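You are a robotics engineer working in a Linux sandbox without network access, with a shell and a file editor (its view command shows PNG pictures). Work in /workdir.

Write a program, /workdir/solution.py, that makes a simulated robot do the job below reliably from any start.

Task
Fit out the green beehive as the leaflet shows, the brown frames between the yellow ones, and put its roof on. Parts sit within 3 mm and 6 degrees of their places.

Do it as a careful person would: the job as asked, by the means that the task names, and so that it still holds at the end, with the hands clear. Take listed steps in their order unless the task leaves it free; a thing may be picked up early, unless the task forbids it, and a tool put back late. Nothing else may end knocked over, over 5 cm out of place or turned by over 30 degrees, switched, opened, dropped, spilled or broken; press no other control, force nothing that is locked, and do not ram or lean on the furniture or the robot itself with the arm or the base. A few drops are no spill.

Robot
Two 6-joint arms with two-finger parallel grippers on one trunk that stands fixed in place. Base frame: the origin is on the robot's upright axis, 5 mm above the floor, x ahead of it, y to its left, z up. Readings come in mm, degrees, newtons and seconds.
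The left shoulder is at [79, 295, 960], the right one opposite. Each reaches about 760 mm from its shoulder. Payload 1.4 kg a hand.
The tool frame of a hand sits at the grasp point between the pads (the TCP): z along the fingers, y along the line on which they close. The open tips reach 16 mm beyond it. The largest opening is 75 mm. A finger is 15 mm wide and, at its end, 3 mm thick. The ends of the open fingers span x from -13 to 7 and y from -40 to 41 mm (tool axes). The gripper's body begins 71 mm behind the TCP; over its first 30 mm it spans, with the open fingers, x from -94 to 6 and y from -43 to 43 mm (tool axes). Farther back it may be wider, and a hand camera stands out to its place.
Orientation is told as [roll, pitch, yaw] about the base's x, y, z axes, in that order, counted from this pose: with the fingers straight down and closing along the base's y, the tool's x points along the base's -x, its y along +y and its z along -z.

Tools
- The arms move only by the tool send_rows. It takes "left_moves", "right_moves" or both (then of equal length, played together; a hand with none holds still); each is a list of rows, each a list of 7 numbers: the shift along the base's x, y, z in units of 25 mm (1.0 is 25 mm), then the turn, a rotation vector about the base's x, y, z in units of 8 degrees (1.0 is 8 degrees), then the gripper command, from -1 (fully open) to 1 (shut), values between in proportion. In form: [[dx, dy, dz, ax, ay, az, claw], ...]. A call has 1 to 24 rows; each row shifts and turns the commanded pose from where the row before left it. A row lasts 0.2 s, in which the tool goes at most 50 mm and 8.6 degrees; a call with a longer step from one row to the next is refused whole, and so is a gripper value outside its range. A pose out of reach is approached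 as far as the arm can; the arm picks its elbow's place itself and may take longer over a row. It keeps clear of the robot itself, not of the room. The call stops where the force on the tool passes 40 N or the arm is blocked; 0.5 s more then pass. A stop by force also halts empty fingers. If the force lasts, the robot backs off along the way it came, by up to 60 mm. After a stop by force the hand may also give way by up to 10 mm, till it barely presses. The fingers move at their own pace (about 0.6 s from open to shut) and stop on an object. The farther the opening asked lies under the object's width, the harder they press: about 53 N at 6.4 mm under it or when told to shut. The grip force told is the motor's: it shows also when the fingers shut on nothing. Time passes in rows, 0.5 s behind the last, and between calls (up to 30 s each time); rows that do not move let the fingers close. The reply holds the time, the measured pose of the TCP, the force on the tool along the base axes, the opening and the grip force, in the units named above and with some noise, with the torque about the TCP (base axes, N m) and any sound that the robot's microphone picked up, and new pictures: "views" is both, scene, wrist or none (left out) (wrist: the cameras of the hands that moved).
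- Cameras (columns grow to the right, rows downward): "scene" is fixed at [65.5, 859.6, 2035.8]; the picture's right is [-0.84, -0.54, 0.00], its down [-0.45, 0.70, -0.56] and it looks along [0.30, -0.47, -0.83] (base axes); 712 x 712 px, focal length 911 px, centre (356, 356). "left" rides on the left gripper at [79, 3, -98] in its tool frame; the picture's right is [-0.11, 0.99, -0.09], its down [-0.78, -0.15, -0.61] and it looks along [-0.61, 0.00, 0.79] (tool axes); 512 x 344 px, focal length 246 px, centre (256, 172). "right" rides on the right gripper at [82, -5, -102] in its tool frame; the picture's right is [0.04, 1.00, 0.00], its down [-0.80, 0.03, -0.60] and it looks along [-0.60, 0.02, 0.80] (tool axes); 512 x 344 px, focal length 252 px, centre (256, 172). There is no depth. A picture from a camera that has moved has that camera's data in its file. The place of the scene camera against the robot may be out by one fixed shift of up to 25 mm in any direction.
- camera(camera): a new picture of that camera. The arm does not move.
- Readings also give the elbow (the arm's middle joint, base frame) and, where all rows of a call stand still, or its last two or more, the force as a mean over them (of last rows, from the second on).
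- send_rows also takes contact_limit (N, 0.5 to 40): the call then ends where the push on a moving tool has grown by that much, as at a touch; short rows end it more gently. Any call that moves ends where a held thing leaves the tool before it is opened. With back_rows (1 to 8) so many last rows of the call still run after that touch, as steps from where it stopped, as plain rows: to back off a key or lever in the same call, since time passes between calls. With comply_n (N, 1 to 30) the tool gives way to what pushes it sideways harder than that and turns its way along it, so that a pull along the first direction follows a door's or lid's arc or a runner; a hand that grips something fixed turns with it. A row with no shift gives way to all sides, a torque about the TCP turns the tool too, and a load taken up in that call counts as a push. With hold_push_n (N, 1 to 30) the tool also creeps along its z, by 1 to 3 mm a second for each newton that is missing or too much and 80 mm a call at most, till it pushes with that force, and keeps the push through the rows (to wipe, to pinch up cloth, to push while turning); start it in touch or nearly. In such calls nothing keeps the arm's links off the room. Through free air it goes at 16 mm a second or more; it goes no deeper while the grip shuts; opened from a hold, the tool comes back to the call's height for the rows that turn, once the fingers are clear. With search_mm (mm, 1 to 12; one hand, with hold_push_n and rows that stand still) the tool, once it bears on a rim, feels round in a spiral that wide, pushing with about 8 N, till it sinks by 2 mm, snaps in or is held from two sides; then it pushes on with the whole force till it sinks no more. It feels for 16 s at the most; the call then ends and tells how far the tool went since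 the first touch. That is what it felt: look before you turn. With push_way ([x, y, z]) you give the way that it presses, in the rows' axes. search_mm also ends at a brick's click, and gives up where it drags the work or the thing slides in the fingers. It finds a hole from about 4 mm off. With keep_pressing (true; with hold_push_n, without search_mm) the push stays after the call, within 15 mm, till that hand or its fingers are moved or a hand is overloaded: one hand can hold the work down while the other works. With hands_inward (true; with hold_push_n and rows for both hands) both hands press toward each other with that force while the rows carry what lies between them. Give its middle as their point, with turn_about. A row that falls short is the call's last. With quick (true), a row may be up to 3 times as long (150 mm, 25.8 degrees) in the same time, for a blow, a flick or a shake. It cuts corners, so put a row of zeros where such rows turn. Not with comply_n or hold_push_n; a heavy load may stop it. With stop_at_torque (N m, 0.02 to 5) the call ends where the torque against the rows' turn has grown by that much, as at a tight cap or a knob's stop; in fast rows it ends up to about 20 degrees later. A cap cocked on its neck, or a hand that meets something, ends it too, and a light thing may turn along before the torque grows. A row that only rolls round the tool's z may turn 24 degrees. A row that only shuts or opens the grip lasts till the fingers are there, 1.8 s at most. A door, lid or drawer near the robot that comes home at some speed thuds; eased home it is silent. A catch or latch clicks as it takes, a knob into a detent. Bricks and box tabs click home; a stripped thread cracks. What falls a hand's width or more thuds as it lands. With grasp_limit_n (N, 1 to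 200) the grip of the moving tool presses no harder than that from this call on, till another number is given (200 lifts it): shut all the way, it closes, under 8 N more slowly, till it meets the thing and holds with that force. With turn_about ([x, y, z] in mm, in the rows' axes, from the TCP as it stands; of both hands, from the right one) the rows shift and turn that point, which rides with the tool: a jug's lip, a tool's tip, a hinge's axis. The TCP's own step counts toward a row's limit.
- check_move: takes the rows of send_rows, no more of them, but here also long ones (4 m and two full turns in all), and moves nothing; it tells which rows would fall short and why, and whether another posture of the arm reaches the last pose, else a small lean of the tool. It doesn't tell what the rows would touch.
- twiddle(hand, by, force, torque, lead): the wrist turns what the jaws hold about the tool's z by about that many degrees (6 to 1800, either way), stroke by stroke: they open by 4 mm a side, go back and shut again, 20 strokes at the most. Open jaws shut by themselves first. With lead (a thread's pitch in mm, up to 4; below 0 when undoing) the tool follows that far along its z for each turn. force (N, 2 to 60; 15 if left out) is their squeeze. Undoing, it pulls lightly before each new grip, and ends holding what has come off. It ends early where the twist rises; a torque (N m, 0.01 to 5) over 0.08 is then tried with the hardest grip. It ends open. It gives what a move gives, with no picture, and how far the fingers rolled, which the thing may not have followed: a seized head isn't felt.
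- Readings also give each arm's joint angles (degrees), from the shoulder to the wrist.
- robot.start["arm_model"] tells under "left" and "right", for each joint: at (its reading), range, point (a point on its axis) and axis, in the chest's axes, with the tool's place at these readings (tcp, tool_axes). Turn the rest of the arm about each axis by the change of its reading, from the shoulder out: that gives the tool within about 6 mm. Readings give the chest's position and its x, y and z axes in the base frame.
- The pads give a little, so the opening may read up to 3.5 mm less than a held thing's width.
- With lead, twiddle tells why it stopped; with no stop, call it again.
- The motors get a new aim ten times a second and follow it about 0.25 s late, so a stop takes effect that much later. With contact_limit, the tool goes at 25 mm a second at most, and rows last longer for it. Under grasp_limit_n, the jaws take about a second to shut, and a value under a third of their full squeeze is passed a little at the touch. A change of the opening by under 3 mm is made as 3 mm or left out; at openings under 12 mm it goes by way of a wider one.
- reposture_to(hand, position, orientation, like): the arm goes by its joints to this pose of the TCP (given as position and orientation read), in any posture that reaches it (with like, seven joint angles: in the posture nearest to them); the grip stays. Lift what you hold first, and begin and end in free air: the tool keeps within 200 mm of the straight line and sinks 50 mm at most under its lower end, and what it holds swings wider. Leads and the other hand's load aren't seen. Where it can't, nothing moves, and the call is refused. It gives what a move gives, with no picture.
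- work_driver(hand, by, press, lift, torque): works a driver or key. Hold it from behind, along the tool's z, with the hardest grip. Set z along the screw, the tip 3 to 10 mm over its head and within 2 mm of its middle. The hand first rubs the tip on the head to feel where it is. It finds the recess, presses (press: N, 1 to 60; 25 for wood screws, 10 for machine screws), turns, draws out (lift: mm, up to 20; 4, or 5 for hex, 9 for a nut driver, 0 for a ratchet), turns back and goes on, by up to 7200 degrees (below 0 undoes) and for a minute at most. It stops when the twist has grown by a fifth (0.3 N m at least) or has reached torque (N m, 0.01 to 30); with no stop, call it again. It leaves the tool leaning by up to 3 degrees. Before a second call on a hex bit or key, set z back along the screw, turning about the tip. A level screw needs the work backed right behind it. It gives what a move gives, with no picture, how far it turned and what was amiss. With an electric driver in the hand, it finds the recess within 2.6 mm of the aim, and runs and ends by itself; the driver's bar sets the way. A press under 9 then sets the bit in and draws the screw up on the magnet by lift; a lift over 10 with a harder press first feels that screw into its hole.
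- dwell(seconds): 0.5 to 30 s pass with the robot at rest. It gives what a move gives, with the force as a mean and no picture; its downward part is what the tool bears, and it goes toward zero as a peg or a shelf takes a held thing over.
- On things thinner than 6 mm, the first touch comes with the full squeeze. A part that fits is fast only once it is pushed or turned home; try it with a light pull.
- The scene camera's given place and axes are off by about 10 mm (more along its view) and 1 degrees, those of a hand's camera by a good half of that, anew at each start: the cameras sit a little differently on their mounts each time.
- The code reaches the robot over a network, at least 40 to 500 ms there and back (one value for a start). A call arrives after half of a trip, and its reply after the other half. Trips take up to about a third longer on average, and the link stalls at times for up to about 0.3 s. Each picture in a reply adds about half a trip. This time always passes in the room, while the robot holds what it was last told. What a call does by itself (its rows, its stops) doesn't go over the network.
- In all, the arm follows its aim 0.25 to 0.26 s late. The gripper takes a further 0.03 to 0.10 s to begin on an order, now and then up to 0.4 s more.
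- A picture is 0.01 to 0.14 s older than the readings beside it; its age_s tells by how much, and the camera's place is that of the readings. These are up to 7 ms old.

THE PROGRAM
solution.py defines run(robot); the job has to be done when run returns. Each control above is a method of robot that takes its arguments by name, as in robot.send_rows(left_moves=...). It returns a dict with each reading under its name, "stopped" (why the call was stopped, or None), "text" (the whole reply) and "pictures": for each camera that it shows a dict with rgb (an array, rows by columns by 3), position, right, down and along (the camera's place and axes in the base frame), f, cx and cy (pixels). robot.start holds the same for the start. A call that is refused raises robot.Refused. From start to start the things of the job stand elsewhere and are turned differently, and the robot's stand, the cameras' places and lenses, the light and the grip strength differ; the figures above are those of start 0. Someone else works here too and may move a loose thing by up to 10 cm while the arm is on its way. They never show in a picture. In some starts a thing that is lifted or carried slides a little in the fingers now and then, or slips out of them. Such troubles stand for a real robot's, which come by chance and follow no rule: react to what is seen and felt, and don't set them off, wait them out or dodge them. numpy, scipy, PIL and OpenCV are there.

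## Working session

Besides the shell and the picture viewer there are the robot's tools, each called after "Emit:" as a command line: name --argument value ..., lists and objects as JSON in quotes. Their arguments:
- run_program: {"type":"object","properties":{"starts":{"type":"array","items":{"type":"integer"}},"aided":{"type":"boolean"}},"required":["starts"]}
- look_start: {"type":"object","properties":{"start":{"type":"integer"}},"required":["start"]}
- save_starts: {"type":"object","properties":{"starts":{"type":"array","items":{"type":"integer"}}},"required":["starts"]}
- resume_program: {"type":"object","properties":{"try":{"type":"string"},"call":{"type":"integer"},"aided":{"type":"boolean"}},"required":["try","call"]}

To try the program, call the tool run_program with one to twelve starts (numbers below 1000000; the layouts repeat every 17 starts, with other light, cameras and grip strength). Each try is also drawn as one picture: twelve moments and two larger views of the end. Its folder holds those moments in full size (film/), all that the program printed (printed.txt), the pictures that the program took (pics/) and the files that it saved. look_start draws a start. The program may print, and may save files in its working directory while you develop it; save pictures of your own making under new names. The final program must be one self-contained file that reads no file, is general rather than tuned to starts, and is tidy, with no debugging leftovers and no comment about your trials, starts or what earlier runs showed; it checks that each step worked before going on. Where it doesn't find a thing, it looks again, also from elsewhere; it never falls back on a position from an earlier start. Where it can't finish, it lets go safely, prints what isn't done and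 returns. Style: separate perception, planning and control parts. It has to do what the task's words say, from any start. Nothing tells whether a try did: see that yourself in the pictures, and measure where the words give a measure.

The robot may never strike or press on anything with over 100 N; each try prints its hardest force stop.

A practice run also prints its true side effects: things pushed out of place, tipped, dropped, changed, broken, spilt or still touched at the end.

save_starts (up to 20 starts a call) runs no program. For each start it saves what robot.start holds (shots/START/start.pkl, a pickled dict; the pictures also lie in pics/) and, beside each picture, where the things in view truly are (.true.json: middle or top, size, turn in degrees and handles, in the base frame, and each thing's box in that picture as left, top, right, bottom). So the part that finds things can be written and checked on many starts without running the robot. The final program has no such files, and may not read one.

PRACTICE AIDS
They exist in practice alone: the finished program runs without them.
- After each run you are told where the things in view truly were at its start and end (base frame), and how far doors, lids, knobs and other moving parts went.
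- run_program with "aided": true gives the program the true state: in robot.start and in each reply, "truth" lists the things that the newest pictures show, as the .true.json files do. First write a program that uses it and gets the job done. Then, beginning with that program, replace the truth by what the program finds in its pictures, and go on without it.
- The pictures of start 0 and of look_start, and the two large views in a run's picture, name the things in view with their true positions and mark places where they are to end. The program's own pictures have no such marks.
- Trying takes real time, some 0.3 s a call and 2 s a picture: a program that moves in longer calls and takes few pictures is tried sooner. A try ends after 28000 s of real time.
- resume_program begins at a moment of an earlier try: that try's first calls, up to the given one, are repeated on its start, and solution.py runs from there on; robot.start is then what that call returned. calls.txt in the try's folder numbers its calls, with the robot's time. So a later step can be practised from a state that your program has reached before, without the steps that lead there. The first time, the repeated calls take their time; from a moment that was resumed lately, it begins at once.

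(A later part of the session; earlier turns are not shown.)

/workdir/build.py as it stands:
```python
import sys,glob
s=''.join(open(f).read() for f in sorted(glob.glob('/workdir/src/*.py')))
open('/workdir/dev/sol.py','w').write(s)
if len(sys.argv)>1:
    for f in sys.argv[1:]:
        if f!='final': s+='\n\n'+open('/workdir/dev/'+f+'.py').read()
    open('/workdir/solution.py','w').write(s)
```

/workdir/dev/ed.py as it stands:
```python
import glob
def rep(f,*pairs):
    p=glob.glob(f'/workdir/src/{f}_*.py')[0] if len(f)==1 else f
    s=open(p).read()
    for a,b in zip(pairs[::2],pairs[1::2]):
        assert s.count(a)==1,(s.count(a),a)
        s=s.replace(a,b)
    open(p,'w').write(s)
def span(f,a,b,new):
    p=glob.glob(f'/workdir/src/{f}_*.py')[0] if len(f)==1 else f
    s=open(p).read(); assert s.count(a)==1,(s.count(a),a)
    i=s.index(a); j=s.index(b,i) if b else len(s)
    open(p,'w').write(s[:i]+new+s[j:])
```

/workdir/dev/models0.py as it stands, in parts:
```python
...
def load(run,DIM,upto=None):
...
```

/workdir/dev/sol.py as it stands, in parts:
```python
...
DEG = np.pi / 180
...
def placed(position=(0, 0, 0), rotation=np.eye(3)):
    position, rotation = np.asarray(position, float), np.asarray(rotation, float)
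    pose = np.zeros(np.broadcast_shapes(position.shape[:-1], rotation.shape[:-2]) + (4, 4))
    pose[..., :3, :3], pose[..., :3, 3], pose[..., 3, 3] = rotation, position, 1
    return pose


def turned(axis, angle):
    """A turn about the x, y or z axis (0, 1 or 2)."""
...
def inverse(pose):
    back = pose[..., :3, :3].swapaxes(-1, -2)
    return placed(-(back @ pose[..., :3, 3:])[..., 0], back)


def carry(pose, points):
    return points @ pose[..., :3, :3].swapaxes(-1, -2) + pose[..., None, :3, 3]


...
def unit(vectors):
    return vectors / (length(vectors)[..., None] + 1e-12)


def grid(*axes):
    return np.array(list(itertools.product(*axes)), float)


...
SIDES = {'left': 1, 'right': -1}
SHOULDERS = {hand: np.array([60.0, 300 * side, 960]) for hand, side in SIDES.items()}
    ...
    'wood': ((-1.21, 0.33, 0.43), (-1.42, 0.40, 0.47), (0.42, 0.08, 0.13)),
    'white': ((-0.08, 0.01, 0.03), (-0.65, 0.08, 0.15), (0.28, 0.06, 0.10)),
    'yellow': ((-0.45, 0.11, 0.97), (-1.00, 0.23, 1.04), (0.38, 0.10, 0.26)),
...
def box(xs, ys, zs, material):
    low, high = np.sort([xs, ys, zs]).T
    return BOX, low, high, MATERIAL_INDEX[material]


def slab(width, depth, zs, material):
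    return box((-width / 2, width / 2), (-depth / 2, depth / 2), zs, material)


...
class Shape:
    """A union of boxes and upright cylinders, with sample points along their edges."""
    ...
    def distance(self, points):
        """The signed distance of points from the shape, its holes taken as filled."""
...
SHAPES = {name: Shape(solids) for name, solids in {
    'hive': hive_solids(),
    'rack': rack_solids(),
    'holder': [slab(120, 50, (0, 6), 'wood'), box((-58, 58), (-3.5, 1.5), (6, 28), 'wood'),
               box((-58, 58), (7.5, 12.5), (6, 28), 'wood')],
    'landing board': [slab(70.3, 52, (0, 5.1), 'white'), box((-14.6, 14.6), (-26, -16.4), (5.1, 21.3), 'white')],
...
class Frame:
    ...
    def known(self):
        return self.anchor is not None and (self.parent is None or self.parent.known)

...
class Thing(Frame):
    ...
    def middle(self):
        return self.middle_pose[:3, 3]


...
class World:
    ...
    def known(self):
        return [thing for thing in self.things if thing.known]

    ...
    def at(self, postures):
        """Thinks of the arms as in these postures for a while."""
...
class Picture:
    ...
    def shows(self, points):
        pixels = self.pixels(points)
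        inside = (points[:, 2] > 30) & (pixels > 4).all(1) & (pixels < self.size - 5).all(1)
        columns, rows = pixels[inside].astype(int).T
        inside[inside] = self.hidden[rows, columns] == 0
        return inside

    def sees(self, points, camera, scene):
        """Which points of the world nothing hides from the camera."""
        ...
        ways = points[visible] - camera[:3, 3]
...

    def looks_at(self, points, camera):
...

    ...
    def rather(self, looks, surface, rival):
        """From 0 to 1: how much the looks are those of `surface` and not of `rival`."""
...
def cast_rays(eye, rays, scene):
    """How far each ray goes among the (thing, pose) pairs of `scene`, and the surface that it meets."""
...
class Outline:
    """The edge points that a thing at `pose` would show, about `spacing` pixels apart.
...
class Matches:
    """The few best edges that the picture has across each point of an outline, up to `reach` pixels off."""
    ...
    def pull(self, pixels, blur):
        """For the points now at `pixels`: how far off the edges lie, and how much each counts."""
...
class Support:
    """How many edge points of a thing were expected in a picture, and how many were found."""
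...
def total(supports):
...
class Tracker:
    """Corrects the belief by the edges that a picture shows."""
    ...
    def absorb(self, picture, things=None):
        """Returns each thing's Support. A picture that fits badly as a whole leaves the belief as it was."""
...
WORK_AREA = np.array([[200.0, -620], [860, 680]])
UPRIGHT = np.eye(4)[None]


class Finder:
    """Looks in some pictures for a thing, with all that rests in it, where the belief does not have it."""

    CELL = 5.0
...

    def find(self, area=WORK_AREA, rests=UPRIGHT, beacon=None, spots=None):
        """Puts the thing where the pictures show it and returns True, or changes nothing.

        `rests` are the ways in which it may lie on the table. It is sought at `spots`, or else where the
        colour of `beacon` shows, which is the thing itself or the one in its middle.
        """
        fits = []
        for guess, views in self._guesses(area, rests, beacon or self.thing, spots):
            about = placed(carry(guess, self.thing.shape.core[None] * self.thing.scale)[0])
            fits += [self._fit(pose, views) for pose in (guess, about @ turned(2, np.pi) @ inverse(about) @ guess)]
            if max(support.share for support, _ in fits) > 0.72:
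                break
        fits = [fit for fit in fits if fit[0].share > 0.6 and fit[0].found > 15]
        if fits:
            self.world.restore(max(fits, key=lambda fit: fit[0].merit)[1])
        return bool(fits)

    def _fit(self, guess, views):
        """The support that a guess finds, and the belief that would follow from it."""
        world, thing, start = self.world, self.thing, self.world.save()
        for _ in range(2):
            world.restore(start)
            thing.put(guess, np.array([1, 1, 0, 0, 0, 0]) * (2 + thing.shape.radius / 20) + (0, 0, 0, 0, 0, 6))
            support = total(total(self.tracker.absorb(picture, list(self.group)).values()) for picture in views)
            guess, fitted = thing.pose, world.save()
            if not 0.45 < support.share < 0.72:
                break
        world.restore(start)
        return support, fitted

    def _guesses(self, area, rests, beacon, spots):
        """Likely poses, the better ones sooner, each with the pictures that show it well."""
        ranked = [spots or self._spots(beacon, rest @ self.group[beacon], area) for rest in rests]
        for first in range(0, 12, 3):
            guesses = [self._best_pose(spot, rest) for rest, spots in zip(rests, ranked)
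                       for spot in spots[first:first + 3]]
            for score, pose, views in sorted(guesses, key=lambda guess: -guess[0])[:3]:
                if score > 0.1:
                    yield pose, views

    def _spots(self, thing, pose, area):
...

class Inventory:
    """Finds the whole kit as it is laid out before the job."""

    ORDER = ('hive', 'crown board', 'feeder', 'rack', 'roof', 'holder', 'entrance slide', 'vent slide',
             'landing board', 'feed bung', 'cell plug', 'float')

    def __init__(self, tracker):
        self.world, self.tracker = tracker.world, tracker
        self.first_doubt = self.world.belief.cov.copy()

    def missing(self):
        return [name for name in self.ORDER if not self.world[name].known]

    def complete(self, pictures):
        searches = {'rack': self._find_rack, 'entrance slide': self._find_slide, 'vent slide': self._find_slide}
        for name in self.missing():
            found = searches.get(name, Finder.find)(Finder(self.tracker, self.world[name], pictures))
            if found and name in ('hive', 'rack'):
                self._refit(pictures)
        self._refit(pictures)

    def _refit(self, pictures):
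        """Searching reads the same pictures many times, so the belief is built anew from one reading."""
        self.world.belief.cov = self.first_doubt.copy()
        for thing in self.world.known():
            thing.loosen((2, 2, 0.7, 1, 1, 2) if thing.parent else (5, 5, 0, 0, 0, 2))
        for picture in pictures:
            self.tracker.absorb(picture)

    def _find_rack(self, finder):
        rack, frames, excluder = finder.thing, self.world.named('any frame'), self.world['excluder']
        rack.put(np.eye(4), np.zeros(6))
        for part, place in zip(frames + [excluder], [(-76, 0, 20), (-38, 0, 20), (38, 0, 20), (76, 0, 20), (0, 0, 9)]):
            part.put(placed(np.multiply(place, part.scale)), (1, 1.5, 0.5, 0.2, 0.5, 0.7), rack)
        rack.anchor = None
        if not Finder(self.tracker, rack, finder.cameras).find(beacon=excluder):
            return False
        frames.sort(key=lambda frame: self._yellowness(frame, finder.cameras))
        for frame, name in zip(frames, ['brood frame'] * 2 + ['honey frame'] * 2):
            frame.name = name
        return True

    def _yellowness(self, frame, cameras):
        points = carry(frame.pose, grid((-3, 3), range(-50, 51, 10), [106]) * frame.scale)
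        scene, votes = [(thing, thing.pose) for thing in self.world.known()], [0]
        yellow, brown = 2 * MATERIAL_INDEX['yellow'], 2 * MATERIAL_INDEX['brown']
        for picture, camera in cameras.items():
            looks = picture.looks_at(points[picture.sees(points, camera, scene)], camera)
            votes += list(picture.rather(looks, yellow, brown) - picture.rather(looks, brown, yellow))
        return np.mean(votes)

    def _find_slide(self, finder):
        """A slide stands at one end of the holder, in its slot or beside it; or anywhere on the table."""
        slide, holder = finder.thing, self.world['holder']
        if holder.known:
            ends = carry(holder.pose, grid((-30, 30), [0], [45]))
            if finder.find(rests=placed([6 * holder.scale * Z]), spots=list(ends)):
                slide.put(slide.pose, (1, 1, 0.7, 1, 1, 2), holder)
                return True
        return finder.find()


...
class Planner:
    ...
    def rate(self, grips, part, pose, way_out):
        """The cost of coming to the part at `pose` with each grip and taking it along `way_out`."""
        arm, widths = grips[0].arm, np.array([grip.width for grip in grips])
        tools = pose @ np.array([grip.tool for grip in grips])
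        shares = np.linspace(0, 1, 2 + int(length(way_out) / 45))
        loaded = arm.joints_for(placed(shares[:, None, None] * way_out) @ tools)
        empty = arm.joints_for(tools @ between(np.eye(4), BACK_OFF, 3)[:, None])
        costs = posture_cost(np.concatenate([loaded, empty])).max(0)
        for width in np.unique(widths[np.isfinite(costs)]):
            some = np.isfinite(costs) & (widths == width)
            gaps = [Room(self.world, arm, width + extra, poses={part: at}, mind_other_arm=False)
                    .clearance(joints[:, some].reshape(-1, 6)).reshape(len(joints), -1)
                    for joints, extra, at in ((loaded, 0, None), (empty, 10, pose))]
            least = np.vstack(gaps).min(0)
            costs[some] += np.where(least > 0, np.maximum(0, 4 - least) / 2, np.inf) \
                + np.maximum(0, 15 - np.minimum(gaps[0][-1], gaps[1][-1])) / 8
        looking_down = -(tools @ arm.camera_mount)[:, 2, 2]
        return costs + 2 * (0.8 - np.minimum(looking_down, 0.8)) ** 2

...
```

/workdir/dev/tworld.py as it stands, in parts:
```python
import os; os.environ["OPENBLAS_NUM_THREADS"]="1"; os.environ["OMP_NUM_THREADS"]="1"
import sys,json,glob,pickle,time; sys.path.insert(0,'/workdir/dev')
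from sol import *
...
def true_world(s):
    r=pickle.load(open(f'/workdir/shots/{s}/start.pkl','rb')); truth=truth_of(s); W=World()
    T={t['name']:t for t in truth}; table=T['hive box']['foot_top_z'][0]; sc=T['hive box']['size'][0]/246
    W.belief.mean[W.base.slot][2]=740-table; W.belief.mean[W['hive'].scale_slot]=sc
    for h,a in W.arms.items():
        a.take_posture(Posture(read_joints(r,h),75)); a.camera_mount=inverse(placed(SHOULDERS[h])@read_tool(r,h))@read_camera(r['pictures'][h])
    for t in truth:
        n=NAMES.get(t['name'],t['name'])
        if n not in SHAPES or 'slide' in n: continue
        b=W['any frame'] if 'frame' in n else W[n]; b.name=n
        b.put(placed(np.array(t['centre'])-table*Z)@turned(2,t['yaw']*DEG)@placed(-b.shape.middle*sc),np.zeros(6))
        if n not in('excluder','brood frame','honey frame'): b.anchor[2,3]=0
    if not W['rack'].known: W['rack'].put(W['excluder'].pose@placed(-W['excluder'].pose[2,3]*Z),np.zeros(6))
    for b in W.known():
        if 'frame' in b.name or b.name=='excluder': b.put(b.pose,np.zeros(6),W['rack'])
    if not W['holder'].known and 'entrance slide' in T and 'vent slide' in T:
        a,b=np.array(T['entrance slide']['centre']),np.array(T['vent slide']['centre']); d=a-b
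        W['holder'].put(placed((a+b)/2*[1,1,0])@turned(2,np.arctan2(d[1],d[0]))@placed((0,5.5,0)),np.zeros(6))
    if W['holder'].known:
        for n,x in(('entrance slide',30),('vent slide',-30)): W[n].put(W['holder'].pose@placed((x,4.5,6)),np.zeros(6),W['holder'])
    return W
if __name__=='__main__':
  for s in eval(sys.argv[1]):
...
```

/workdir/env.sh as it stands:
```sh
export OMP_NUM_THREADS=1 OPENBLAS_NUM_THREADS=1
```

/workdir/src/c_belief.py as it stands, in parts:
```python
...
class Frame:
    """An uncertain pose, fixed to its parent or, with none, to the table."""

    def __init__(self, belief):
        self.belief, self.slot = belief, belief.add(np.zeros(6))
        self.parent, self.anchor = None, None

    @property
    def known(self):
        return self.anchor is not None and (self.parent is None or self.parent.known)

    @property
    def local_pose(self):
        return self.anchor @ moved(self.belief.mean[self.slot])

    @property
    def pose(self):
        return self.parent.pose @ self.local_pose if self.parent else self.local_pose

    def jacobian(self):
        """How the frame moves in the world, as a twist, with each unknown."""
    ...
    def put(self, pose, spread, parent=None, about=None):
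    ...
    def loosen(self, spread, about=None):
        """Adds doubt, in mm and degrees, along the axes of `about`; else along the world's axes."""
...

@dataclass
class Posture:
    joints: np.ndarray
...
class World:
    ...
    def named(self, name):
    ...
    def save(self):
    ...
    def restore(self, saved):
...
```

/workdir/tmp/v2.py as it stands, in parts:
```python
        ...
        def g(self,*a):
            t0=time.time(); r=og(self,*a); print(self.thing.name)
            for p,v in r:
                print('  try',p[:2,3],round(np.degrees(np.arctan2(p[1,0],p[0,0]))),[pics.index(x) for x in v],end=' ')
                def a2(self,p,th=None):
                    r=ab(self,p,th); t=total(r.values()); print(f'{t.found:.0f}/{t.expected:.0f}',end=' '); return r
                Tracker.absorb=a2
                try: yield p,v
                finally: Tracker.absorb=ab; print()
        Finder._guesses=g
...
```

```bash
cd /workdir && . ./env.sh && cat > tmp/h3.py <<'EOF'
import sys; sys.path.insert(0,'/workdir/tmp')
from v1 import *
import sol
data=[]
for s in (17,18,19,21,22,23,25,20,24):
    W,pics,truth=pickle.load(open(f'/workdir/tmp/w{s}.pkl','rb')); H=W['holder']
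    t=[t for t in truth if t['name']=='slide holder'][0]; W.belief.mean[H.scale_slot]=t['size'][0]/120
    V=[]
    for p in pics:
        if p.name!='left': continue
        with W.at(p.postures):
            Tracker(W).absorb(p,[x for x in W.known() if x is not H]); cam=p.pose
        if p.shows(carry(inverse(cam),H.middle[None]))[0]: V.append((p,cam,[(x,x.pose) for x in W.known()],H.pose))
    data.append((W,V,t['size'][2]/H.scale)); del pics
def shape(d,h): return Shape([slab(d[0],d[1],(0,d[2]),'wood'),box((-d[3],d[3]),(d[4],d[5]),(d[2],h),'wood'),box((-d[3],d[3]),(d[6],d[7]),(d[2],h),'wood')])
def score(d):
    f=e=0
    for W,V,h in data:
        sol.SHAPES['holder']=shape(d,h)
        for p,cam,scene,pose in V:
            o=Outline(p,cam,W['holder'],pose,scene,spacing=3)
            if len(o.points): f+=Matches(o,3).pull(o.pixels,.6)[1].sum(); e+=o.weights.sum()
    return f/e
d=np.array([120,50,6,58,-3.5,1.5,7.5,12.5]); best=score(d); print(best)
for st in (2,1,1,.5):
    for i in range(len(d)):
        for sg in (-1,1):
            c=d.copy(); c[i]+=sg*st; v=score(c)
            if v>best: best,d=v,c
    print(st,best,d,flush=True)
L={}
for W,V,h in data:
    sol.SHAPES['holder']=shape(d,h); H=W['holder']
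    for k,pts in dict(base=grid(range(-55,56,5),[-20,-15,-10,18,22],[d[2]]),top=grid(range(-55,56,5),[(d[4]+d[5])/2,(d[6]+d[7])/2],[h]),side=grid(range(-55,56,5),[d[4],d[7]],[12,18])).items():
        l=np.vstack([p.looks_at(P[p.sees(P,cam,scene)],cam) for p,cam,scene,pose in V for P in [carry(pose,pts*H.scale)]]); L.setdefault(k,[]).append(l)
for k,l in L.items(): print(k,np.median(np.vstack(l),0),np.vstack(l).std(0),[np.median(x,0).round(2).tolist() for x in l])
EOF
python tmp/h3.py
```

```text
0.6916745803990422
2 0.7289586287549548 [118.   50.    4.   60.   -3.5   3.5   5.5  12.5]
1 0.7555421722591981 [119.   50.    3.   59.   -3.5   4.5   4.5  13.5]
1 0.756331605946874 [120.   50.    3.   59.   -3.5   4.5   4.5  13.5]
0.5 0.7570470104297276 [119.5  50.    3.5  59.   -3.5   4.5   4.5  13.5]
base [-1.31  0.32  0.4 ] [0.43 0.09 0.14] [[-1.7300000190734863, 0.28999999165534973, 0.3499999940395355], [-1.0, 0.3199999928474426, 0.3700000047683716], [-1.4500000476837158, 0.36000001430511475, 0.3799999952316284], [-0.800000011920929, 0.25999999046325684, 0.5699999928474426], [-1.2599999904632568, 0.36000001430511475, 0.4699999988079071], [-0.7699999809265137, 0.3799999952316284, 0.3400000035762787], [-0.8399999737739563, 0.2199999988079071, 0.5], [-1.8700000047683716, 0.44999998807907104, 0.3799999952316284], [-1.649999976158142, 0.33000001311302185, 0.27000001072883606]]
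top [-1.44  0.29  0.37] [0.32 0.08 0.2 ] [[-1.7400000095367432, 0.27000001072883606, 0.3400000035762787], [-1.4299999475479126, 0.33000001311302185, 0.33000001311302185], [-1.5, 0.2800000011920929, 0.28999999165534973], [-1.3300000429153442, 0.27000001072883606, 0.5099999904632568], [-1.3799999952316284, 0.33000001311302185, 0.36000001430511475], [-1.340000033378601, 0.38999998569488525, 0.27000001072883606], [-1.2899999618530273, 0.23000000417232513, 0.49000000953674316], [-1.559999942779541, 0.38999998569488525, 0.36000001430511475], [-1.4199999570846558, 0.25999999046325684, 0.20000000298023224]]
side [-1.71  0.34  0.37] [0.36 0.1  0.22] [[-1.7999999523162842, 0.23999999463558197, 0.25999999046325684], [-1.75, 0.41999998688697815, 0.3799999952316284], [-1.8200000524520874, 0.33000001311302185, 0.2800000011920929], [-1.6399999856948853, 0.38999998569488525, 0.6899999976158142], [-1.8799999952316284, 0.4000000059604645, 0.4399999976158142], [-1.649999976158142, 0.47999998927116394, 0.33000001311302185], [-1.5299999713897705, 0.3100000023841858, 0.5600000023841858], [-1.9800000190734863, 0.4099999964237213, 0.28999999165534973], [-2.119999885559082, 0.23999999463558197, 0.14000000059604645]]
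```

```bash
cd /workdir && . ./env.sh && cd dev && python - <<'EOF'
from ed import *
rep('b',"""    'white': ((""","""    'dark wood': ((-1.30, 0.32, 0.40), (-1.72, 0.34, 0.38), (0.40, 0.09, 0.16)),
    'white': ((""",
"""[slab(120, 50, (0, 6), 'wood'), box((-58, 58), (-3.5, 1.5), (6, 28), 'wood'),
               box((-58, 58), (7.5, 12.5), (6, 28), 'wood')],""","""[slab(120, 50, (0, 5.5), 'dark wood'), box((-60, 60), (-4, 1.8), (5.5, 28), 'dark wood'),
               box((-60, 60), (7.4, 13.2), (5.5, 28), 'dark wood')],""")
span('d',"    def find(self, area=WORK_AREA","    def _guesses(",'''    def find(self, area=WORK_AREA, rests=UPRIGHT, beacon=None, spots=None):
        """Puts the thing where the pictures show it and returns True, or changes nothing.

        `rests` are the ways in which it may lie on the table. It is sought at `spots`, or else where the
        colour of `beacon` shows, which is the thing itself or the one in its middle.
        """
        fits = []
        for guess, views in self._guesses(area, rests, beacon or self.thing, spots):
            about = placed(carry(guess, self.thing.shape.core[None] * self.thing.scale)[0])
            fits += [self._fit(pose, views) for pose in (guess, about @ turned(2, np.pi) @ inverse(about) @ guess)]
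            if max(support.share for support, _ in fits) > 0.72:
                break
        fits = [fit for fit in fits if fit[0].share > 0.58 and fit[0].found > 15]
        if fits:
            self.world.restore(max(fits, key=lambda fit: fit[0].merit)[1])
        return bool(fits)

    def _fit(self, guess, views):
        """The support that a guess finds, and the belief that would follow from it."""
        world, thing, start = self.world, self.thing, self.world.save()
        for _ in range(2):
            world.restore(start)
            thing.put(guess, np.array([1, 1, 0, 0, 0, 0]) * (2 + thing.shape.radius / 20) + (0, 0, 0, 0, 0, 6))
            support = total(total(self.tracker.absorb(picture, list(self.group)).values()) for picture in views)
            guess, fitted = thing.pose, world.save()
            if not 0.45 < support.share < 0.72:
                break
        self.last = self._fill(guess, views), self._cuts_into_others(guess)
        if self._fill(guess, views) < 0.3 or self._cuts_into_others(guess):
            support = Support()
        world.restore(start)
        return support, fitted

    def _fill(self, pose, views):
        """From 0 to 1: how well the colours within the outline are those of the thing."""
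        thing, votes = self.thing, [0]
        points = carry(pose, grid(*np.linspace(*thing.shape.bounds, 9)[1:-1].T) * thing.scale)
        for picture in views:
            camera = self.cameras[picture]
            seen = points[picture.shows(carry(inverse(camera), points))]
            rays = unit(seen - camera[:3, 3])
            far, behind, _ = cast_rays(camera[:3, 3], rays, self.scene)
            near, surfaces, _ = cast_rays(camera[:3, 3], rays, [(member, pose @ place)
                                                                for member, place in self.group.items()])
            votes += list(picture.rather(picture.looks_at(seen, camera), surfaces, behind)[near < far - 1])
        return np.mean(votes)

    def _cuts_into_others(self, pose):
        return any(overlap(self.thing, pose, other, place) > 3 for other, place in self.scene)

''')
rep('c','''@dataclass
class Posture:''','''def overlap(first, first_pose, second, second_pose):
    """How deep two things at these poses reach into each other; below 0, how far they are apart."""
    pairs = (first, first_pose), (second, second_pose)
    return -min(solid.shape.distance(carry(inverse(place) @ pose, thing.skin) / solid.scale).min()
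                for (thing, pose), (solid, place) in (pairs, pairs[::-1]))


@dataclass
class Posture:''','''    @property
    def middle_pose(self):''','''    @property
    def skin(self):
        return self.shape.skin * self.scale

    @property
    def middle_pose(self):''')
span('d',"class Inventory:","    def _yellowness",'''class Inventory:
    """Finds the whole kit as it is laid out before the job."""

    ORDER = ('hive', 'crown board', 'feeder', 'rack', 'roof', 'landing board', 'feed bung', 'cell plug',
             'entrance slide', 'vent slide', 'holder', 'float')
    HANGING = (0.6, 1.5, 0.5, 0.2, 0.4, 0.6)

    def __init__(self, tracker):
        self.world, self.tracker = tracker.world, tracker
        self.first_doubt = self.world.belief.cov.copy()

    def missing(self):
        return [name for name in self.ORDER if not self.world[name].known]

    def complete(self, pictures):
        searches = {'rack': self._find_rack, 'entrance slide': self._find_slide, 'vent slide': self._find_slide,
                    'holder': self._find_holder}
        for name in self.missing():
            found = searches.get(name, Finder.find)(Finder(self.tracker, self.world[name], pictures))
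            if found and name in ('hive', 'rack'):
                self._refit(pictures)
        self._refit(pictures)

    def _refit(self, pictures):
        """Searching reads the same pictures many times, so the belief is built anew from one reading."""
        self.world.belief.cov = self.first_doubt.copy()
        for thing in self.world.known():
            if thing.parent is self.world['rack']:
                thing.put(thing.parent.pose @ thing.anchor, self.HANGING, thing.parent, thing.middle_pose)
            else:
                thing.loosen((2, 2, 0.7, 1, 1, 2) if 'slide' in thing.name else (5, 5, 0, 0, 0, 2))
        for picture in pictures:
            self.tracker.absorb(picture)

    def _find_rack(self, finder):
        rack, frames, excluder = finder.thing, self.world.named('any frame'), self.world['excluder']
        rack.put(np.eye(4), np.zeros(6))
        for part, place in zip(frames + [excluder], [(-76, 0, 20), (-38, 0, 20), (38, 0, 20), (76, 0, 20), (0, 0, 9)]):
            part.put(placed(np.multiply(place, part.scale)), self.HANGING, rack)
        rack.anchor = None
        if not Finder(self.tracker, rack, finder.cameras).find(beacon=excluder):
            return False
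        frames.sort(key=lambda frame: self._yellowness(frame, finder.cameras))
        for frame, name in zip(frames, ['brood frame'] * 2 + ['honey frame'] * 2):
            frame.name = name
        return True

''')
span('d',"    def _find_slide",None,'''    def _slides(self):
        return [thing for thing in self.world.known() if 'slide' in thing.name]

    def _find_slide(self, finder):
        """The slides stand near each other on the holder's base, in its slot or beside it."""
        raised = placed([6 * Z])
        return any(finder.find(around(slide.middle, 90), raised) for slide in self._slides()) \\
            or finder.find(rests=raised)

    def _find_holder(self, finder):
        slides = self._slides()
        if not slides or not finder.find(spots=[np.mean([slide.middle for slide in slides], 0) * (1, 1, 0.3)]):
            return False
        for slide in slides:
            slide.put(slide.pose, (1, 1, 0.7, 1, 1, 2), finder.thing)
        return True
''')
rep('d','''UPRIGHT = np.eye(4)[None]
''','''UPRIGHT = np.eye(4)[None]


def around(point, reach):
    return point[:2] + np.array([[-reach], [reach]])
''')
EOF
cd .. && python build.py && sed -i "s/finally: Tracker.absorb=ab; print()/finally: Tracker.absorb=ab; print(self.last)/" tmp/v2.py && (python tmp/v2.py "range(17,22)" v > tmp/o1 2>&1 &  python tmp/v2.py "range(22,26)" v > tmp/o2 2>&1; wait; cat tmp/o1 tmp/o2 | sed 's/np.float64//; s/np.False_/F/; s/np.True_/T/; s/\(0\.[0-9][0-9]\)[0-9]*/\1/g' | awk '/try/{printf " %s%s", $(NF-1), $NF; next} /^==/{print ""} {printf "%s", " "$0} /;/{print ""}')
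```

```text
 hive ((0.69),False) crown board ((0.60),False) feeder ((0.84),False) rack ((0.76),False) roof ((0.77),False) landing board ((0.85),False) feed bung ((0.85),False) cell plug ((0.84),False) entrance slide ((0.73),False) vent slide ((0.66),False) ((0.50),False) ((0.49),False) ((0.45),False) ((0.46),False) ((0.47),False) ((0.54),False) ((0.61),False) ((0.48),False) ((0.66),False) holder ((0.78),False) float ((0.86),False)
 == 17 time 27 scale 1.029890844823596 1.032520325203252 table 734.9927732194266 735.0 hive 3,-1,-1 -0; rack 3,-1,0 -0; holder 3,-0,-1 -0; landin 4,-1,-0 -1; entran 3,-0,-0 -0; vent s 3,-0,-0 -1; feeder 3,0,0 -0; float 3,0,-0 0; exclud 3,-1,-1 -0; crown  3,-0,-0 -0; feed b 3,-0,-1 0; cell p 3,-1,-1 0; roof 3,-0,-1 0; honey  3,-1,0 -0; honey  3,-1,0 -0; brood  3,-1,0 -0; brood  4,-1,0 -0
 hive ((0.77),False) crown board ((0.85),False) feeder ((0.86),False) rack ((0.78),False) roof ((0.82),False) landing board ((0.81),False) feed bung ((0.83),False) cell plug ((0.87),False) entrance slide ((0.70),False) vent slide ((0.59),False) holder ((0.86),False) float ((0.85),False)
 == 18 time 25 scale 1.0292500160960578 1.032520325203252 table 738.8159740872604 739.0 hive 2,-2,-1 0; rack 1,-2,-0 -1; holder 3,-1,1 0; landin 3,-1,-0 -0; entran 2,-2,1 1; vent s 3,-2,1 0; feeder 3,-2,-0 -1; float 2,-2,-1 0; exclud 1,-2,0 -1; crown  1,-2,-0 0; feed b 2,-1,-1 0; cell p 1,-2,-1 0; roof 3,-2,-1 -0; honey  0,-2,-0 -1; honey  0,-2,-0 -1; brood  1,-2,-0 -0; brood  1,-2,-0 -0
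 hive ((0.71),False) crown board ((0.79),False) feeder ((0.83),False) rack ((0.83),False) roof ((0.81),False) landing board ((0.87),False) feed bung ((0.87),False) cell plug ((0.86),False) entrance slide ((0.66),False) ((0.64),False) ((0.19),True) ((0.21),True) ((0.28),True) ((0.15),True) ((0.21),False) ((0.22),True) ((0.23),True) ((0.18),True) ((0.11),True) ((0.08),True) vent slide ((0.57),False) ((0.48),True) ((0.39),False) ((0.32),False) ((0.37),False) ((0.39),False) ((0.59),False) ((0.61),True) ((0.43),False) ((0.26),False) ((0.54),True) ((0.29),False) holder ((0.87),False) float ((0.72),False)
 == 19 time 31 scale 1.0731860788488627 1.0731707317073171 table 732.756049400684 733.0 hive 2,-0,-1 0; rack 2,-0,-1 -0; holder 1,0,1 0; landin 2,-0,-1 0; entran 1,-0,-0 -0; vent s 1,1,-0 0; feeder 3,-0,-1 0; float 2,0,-1 0; exclud 1,-0,-1 -0; crown  1,-0,-1 -0; feed b 1,-0,-1 0; cell p 2,-0,-2 0; roof 2,0,-2 0; brood  1,0,-1 -0; honey  1,-1,-1 -0; honey  2,-0,-1 -0; brood  1,-1,-1 -0
 hive ((0.69),False) crown board ((0.74),False) feeder ((0.74),False) rack ((0.75),False) roof ((0.77),False) landing board ((0.82),False) feed bung ((0.85),False) cell plug ((0.77),False) entrance slide ((0.59),False) vent slide ((0.59),False) ((0.52),True) ((0.50),False) ((0.37),False) ((0.34),False) ((0.22),False) ((0.58),False) ((0.24),False) ((0.21),False) ((0.23),False) ((0.35),True) ((0.29),False) holder ((0.71),False) float ((0.61),False) ((0.57),False) ((0.60),False) ((0.83),False) ((0.66),True) ((0.82),False) ((0.73),False)
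 == 20 time 30 scale 1.0138509320627227 1.016260162601626 table 729.6089653793344 730.0 hive 2,2,-1 0; rack 3,2,-1 -0; holder MISSING; landin 2,2,-2 0; entran 2,3,-1 0; vent s 1,2,-1 -0; feeder 2,3,-1 0; float 2,2,-1 -0; exclud 2,2,-1 -0; crown  2,2,-2 0; feed b 3,2,-1 0; cell p 2,2,-1 0; roof 1,3,-2 0; brood  2,2,-2 -0; honey  2,3,-2 -0; brood  2,2,-2 -0; honey  3,2,-2 -0
 hive ((0.71),False) crown board ((0.72),False) feeder ((0.85),False) rack ((0.79),False) roof ((0.73),False) landing board ((0.88),False) feed bung ((0.73),False) cell plug ((0.76),False) entrance slide ((0.70),False) vent slide ((0.47),False) ((0.47),False) ((0.50),False) ((0.46),False) ((0.48),False) ((0.37),False) ((0.57),False) ((0.18),False) ((0.37),False) ((0.45),False) ((0.29),False) ((0.36),False) holder ((0.72),False) float ((0.84),False)
 == 21 time 26 scale 1.0144530682766493 1.0121951219512195 table 734.339863288374 734.0 hive 2,-1,-0 -0; rack 2,-3,-0 -0; holder 2,0,-1 -0; landin 2,-0,-1 0; entran 2,-1,-0 -1; vent s 2,0,-0 -1; feeder 2,-1,-0 -1; float 3,-1,-1 0; exclud 1,-3,-0 -0; crown  1,-2,-1 -0; feed b 1,-1,-1 0; cell p 1,-1,-1 0; roof 3,-0,-1 -0; honey  1,-3,-1 -0; honey  1,-2,-1 0; brood  2,-2,-1 0; brood  1,-2,-1 -0
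 hive ((0.73),False) crown board ((0.74),False) feeder ((0.83),False) rack ((0.75),False) roof ((0.75),False) landing board ((0.80),False) feed bung ((0.89),False) cell plug ((0.81),False) entrance slide ((0.53),False) vent slide ((0.52),False) holder ((0.82),False) float ((0.75),False)
 == 22 time 25 scale 0.98 0.98 table 735.7056020411715 734.0 hive 1,3,1 0; rack 1,3,1 -0; holder 1,2,0 0; landin 0,2,1 -0; entran 1,2,1 1; vent s 1,2,2 -0; feeder 0,2,1 -0; float 0,2,1 0; exclud 0,3,1 -0; crown  1,3,1 0; feed b 1,2,1 0; cell p 1,2,1 0; roof 0,3,1 0; honey  1,3,2 -0; brood  1,3,1 -0; honey  0,3,1 -0; brood  1,2,1 -0
 hive ((0.62),False) crown board ((0.81),False) feeder ((0.86),False) rack ((0.81),False) roof ((0.25),True) ((0.16),True) ((0.24),True) ((0.48),True) ((0.40),False) ((0.22),True) ((0.13),True) ((0.17),True) ((0.23),True) ((0.72),False) landing board ((0.87),False) feed bung ((0.80),False) cell plug ((0.72),False) entrance slide ((0.65),False) vent slide ((0.40),False) ((0.46),False) ((0.48),False) ((0.46),False) ((0.41),False) ((0.40),False) ((0.55),True) ((0.41),False) ((0.35),False) ((0.40),False) ((0.35),False) ((0.36),False) holder ((0.69),False) float ((0.74),False) ((0.79),False) ((0.76),True) ((0.75),False)
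 == 23 time 34 scale 0.96 0.97 table 735.2669787777484 730.0 hive -4,-2,4 0; rack -5,0,4 0; holder -2,-3,4 -0; landin -2,-2,4 -0; entran -2,-3,5 0; vent s -3,-4,5 0; feeder -4,-4,4 -0; float -5,-4,4 1; exclud -6,0,4 0; crown  -3,1,4 0; feed b -3,-0,5 0; cell p -3,0,5 0; roof -4,-6,4 0; brood  -4,1,4 0; brood  -5,1,4 0; honey  -5,0,4 0; honey  -6,-0,4 1
 hive ((0.70),False) crown board ((0.56),False) feeder ((0.80),False) rack ((0.74),False) roof ((0.75),False) landing board ((0.88),False) feed bung ((0.83),False) cell plug ((0.71),False) entrance slide ((0.62),False) ((0.51),True) ((0.51),True) ((0.68),True) ((0.42),True) ((0.45),True) ((0.26),False) ((0.57),True) ((0.35),True) ((0.11),True) ((0.31),False) ((0.26),False) vent slide ((0.61),False) ((0.40),False) ((0.38),False) ((0.43),False) ((0.41),False) ((0.25),False) ((0.41),False) ((0.44),False) ((0.56),False) ((0.50),False) ((0.46),False) ((0.47),False) holder ((0.78),False) float ((0.72),False)
 == 24 time 32 scale 1.0431974444443315 1.0447154471544715 table 743.5474779306719 743.0 hive 3,-0,-1 -1; rack 2,1,-1 0; holder 8,1,2 -0; landin 3,0,-0 0; entran 3,1,-1 -0; vent s 3,1,-1 0; feeder 4,1,-1 0; float 3,-0,-0 -1; exclud 2,1,-0 0; crown  3,1,-0 -0; feed b 3,1,-1 0; cell p 3,-0,-1 0; roof 3,-0,-1 -0; honey  2,1,-0 0; brood  2,1,-0 0; brood  2,1,-0 0; honey  2,1,-0 -0
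 hive ((0.75),False) crown board ((0.79),False) feeder ((0.84),False) rack ((0.79),False) roof ((0.71),False) landing board ((0.85),False) feed bung ((0.84),False) cell plug ((0.82),False) entrance slide ((0.67),False) vent slide ((0.41),False) ((0.44),False) ((0.43),False) ((0.42),False) ((0.44),False) ((0.40),False) ((0.61),False) ((0.39),False) ((0.44),False) ((0.43),False) holder ((0.81),False) float ((0.82),False)
 == 25 time 29 scale 1.0688967934436373 1.0731707317073171 table 744.6126211809055 745.0 hive 2,4,-1 0; rack 3,4,-1 -0; holder 2,3,-0 -0; landin 2,3,-1 -0; entran 2,3,-0 -0; vent s 1,3,-0 -0; feeder 2,4,-1 0; float 2,4,-1 0; exclud 2,4,-0 -0; crown  3,3,-1 0; feed b 2,3,-1 0; cell p 2,3,-1 0; roof 1,4,-1 1; honey  2,4,-1 -0; honey  2,4,-1 -0; brood  3,5,-1 -0; brood  4,3,-1 -0
```

```bash
cd /workdir && . ./env.sh && cd dev && python - <<'EOF'
from ed import *
rep('d',"        self.last = self._fill(guess, views), self._cuts_into_others(guess)\n","")
rep('/workdir/tmp/v2.py',"print(self.last)","print()")
rep('/workdir/dev/tworld.py',"""        for n,x in(('entrance slide',30),('vent slide',-30)): W[n].put(W['holder'].pose@placed((x,4.5,6)),np.zeros(6),W['holder'])""",
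"""        for n,x in(('entrance slide',30),('vent slide',-30)):
            P=placed(np.array(T[n]['centre'])-table*Z)@turned(2,T[n]['yaw']*DEG)@placed(-W[n].shape.middle*sc) if n in T else W['holder'].pose@placed((x,4.5,6))
            W[n].put(P,np.zeros(6),W['holder'])""")
rep('e',"(empty, 10, pose)","(empty, 6, pose)","np.where(least > 0,","np.where(least > -0.5,","top - 7","top - 4.5")
EOF
cd .. && python build.py && (python dev/tworld.py "range(0,9)" > tmp/o1 2>&1 &  python dev/tworld.py "range(9,17)" > tmp/o2 2>&1; wait; echo "   landing  entr     vent     feeder   float    excl     brood    brood    honey    honey    crown    bung     plug     roof"; cat tmp/o1 tmp/o2); python - <<'EOF'
import sys; sys.path.insert(0,'/workdir/dev')
from tworld import *
ims=[]
for s in range(17):
    W=true_world(s); im=np.full((250,400,3),255,np.uint8); f=lambda p:np.c_[200-p[:,1]*.29,255-p[:,0]*.29].astype(np.int32)
    for t in W.known():
        c=carry(t.pose,grid(*t.shape.bounds.T)*t.scale); col={'hive':(0,150,0),'feeder':(255,0,0),'feed bung':(0,0,255),'cell plug':(0,140,255),'entrance slide':(0,200,200),'roof':(120,120,120),'landing board':(200,0,200)}.get(t.name,(30,60,110))
        cv2.polylines(im,[cv2.convexHull(f(c))],True,col,1)
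        if t.name in('hive','landing board') or 'slide' in t.name: cv2.polylines(im,[f(carry(t.pose,np.array([[0,0,0],[0,t.shape.bounds[0,1]-15,0]])))],False,col,1)
    for h in SIDES: cv2.circle(im,tuple(f(SHOULDERS[h][None])[0].tolist()),5,(0,0,0),-1); cv2.circle(im,tuple(f(SHOULDERS[h][None])[0].tolist()),int(490*.29),(200,200,200),1)
    cv2.putText(im,str(s),(5,20),0,.6,(0,0,0),2); cv2.rectangle(im,(0,0),(399,249),(0,0,0)); ims.append(im)
ims+=[ims[0]*0]*3
cv2.imwrite('/workdir/tmp/lay.png',np.vstack([np.hstack(ims[k:k+4]) for k in range(0,20,4)]))
EOF
```

```text
   landing  entr     vent     feeder   float    excl     brood    brood    honey    honey    crown    bung     plug     roof
 0 Xlr>lr   Xl>lr    Xl>lr    l1.8/32  l2.1/36  r7.0/64  r5.1/64  Xr>l     r9.7/68  Xr>l     r4.5/52  l3.0/-40 l1.0/-28 l2.5/40  6
 1 r3.4/28  Xlr>lr   r5.7/36  l6.5/60  Xlr>r    r3.6/48  r3.9/60  r5.5/64  r3.0/52  Xr>      Xr>lr    Xlr>lr   l2.5/44  Xl>r     16
 2 r5.0/4   Xl>lr    Xl>lr    r1.5/24  r2.5/32  r2.0/28  r2.2/36  r2.5/40  r1.9/32  r4.9/48  r1.7/-40 r1.0/-28 r1.0/-40 Xl>r     6
 3 Xlr>lr   l3.2/40  Xl>lr    l2.3/44  r2.7/40  r4.7/52  r5.2/64  r8.3/68  r4.1/56  Xlr>l    r8.0/48  Xlr>lr   l4.3/-32 Xl>lr    15
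 4 r1.8/32  Xlr>lr   Xlr>r    Xl>r     r4.5/52  r2.5/36  r2.0/36  r2.0/36  r2.0/36  r4.3/36  l3.2/48  Xlr>lr   r1.7/28  l4.1/52  16
 5 l1.8/32  Xlr>lr   Xlr>lr   r5.0/60  Xlr>r    r2.9/40  r2.5/40  r2.7/44  r2.3/40  Xr>      Xr>lr    r1.4/-44 Xlr>lr   l6.0/64  17
 6 Xlr>lr   Xlr>lr   Xlr>lr   l2.0/36  l2.9/44  Xlr>lr   r3.9/52  r4.0/60  X>lr     Xl>l     r3.5/48  Xlr>lr   l1.0/12  l1.4/24  17
 7 Xlr>lr   l3.0/40  l3.0/40  r1.7/32  Xl>lr    r2.7/40  r3.0/48  r3.8/56  r2.6/44  Xr>l     Xr>lr    r2.3/-32 Xlr>lr   Xl>r     16
 8 l1.6/32  r3.9/36  l3.4/40  Xl>lr    Xlr>r    r3.0/44  r3.3/52  r4.2/60  r2.7/48  Xr>l     r2.4/40  r1.8/-28 l2.0/40  Xl>r     8
 9 l2.1/32  r4.7/48  r3.3/40  Xl>r     r1.5/24  r2.5/36  r2.8/44  r3.2/48  r2.4/40  Xr>      r1.7/-40 r3.5/-28 l2.5/44  Xl>r     5
10 Xlr>lr   l4.8/40  l3.3/40  l3.9/56  r2.1/28  r2.6/32  r2.7/40  r3.5/48  r2.1/32  Xr>      Xr>lr    r1.3/-44 l2.2/36  Xl>r     6
11 r1.9/32  Xlr>lr   Xlr>lr   Xl>r     r1.8/32  r2.9/40  r3.1/44  r3.6/52  r2.6/40  Xr>      r3.0/-40 r3.1/-36 Xlr>lr   Xl>      16
12 Xlr>lr   Xlr>lr   Xlr>lr   l2.8/48  l4.3/52  r4.2/48  r4.1/52  r4.8/60  r3.8/52  Xr>l     l2.2/40  Xlr>lr   l1.3/-24 l1.9/36  16
13 Xlr>lr   l4.5/40  l4.2/40  l1.3/20  l1.3/20  r5.7/56  r5.5/64  Xr>l     r5.2/60  Xr>l     l2.2/32  l1.0/-24 l1.0/-20 l1.4/20  7
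14 Xlr>lr   l4.1/40  r4.2/44  Xlr>r    Xlr>r    r2.9/32  r2.4/36  r2.7/40  r2.4/36  Xr>l     Xr>lr    r1.2/-44 l2.3/32  l5.7/56  8
15 l3.6/32  l4.6/44  l4.6/44  l8.4/60  l2.1/36  Xr>l     Xr>l     Xr>l     Xr>l     Xr>      l5.3/48  r1.1/12  l2.9/36  Xl>r     7
16 l2.7/32  Xlr>lr   Xlr>lr   l1.9/36  l2.2/40  Xlr>lr   r12.0/72 X>lr     r4.0/56  Xlr>l    l2.5/32  l4.0/-32 l1.2/-20 l1.9/28  7
```

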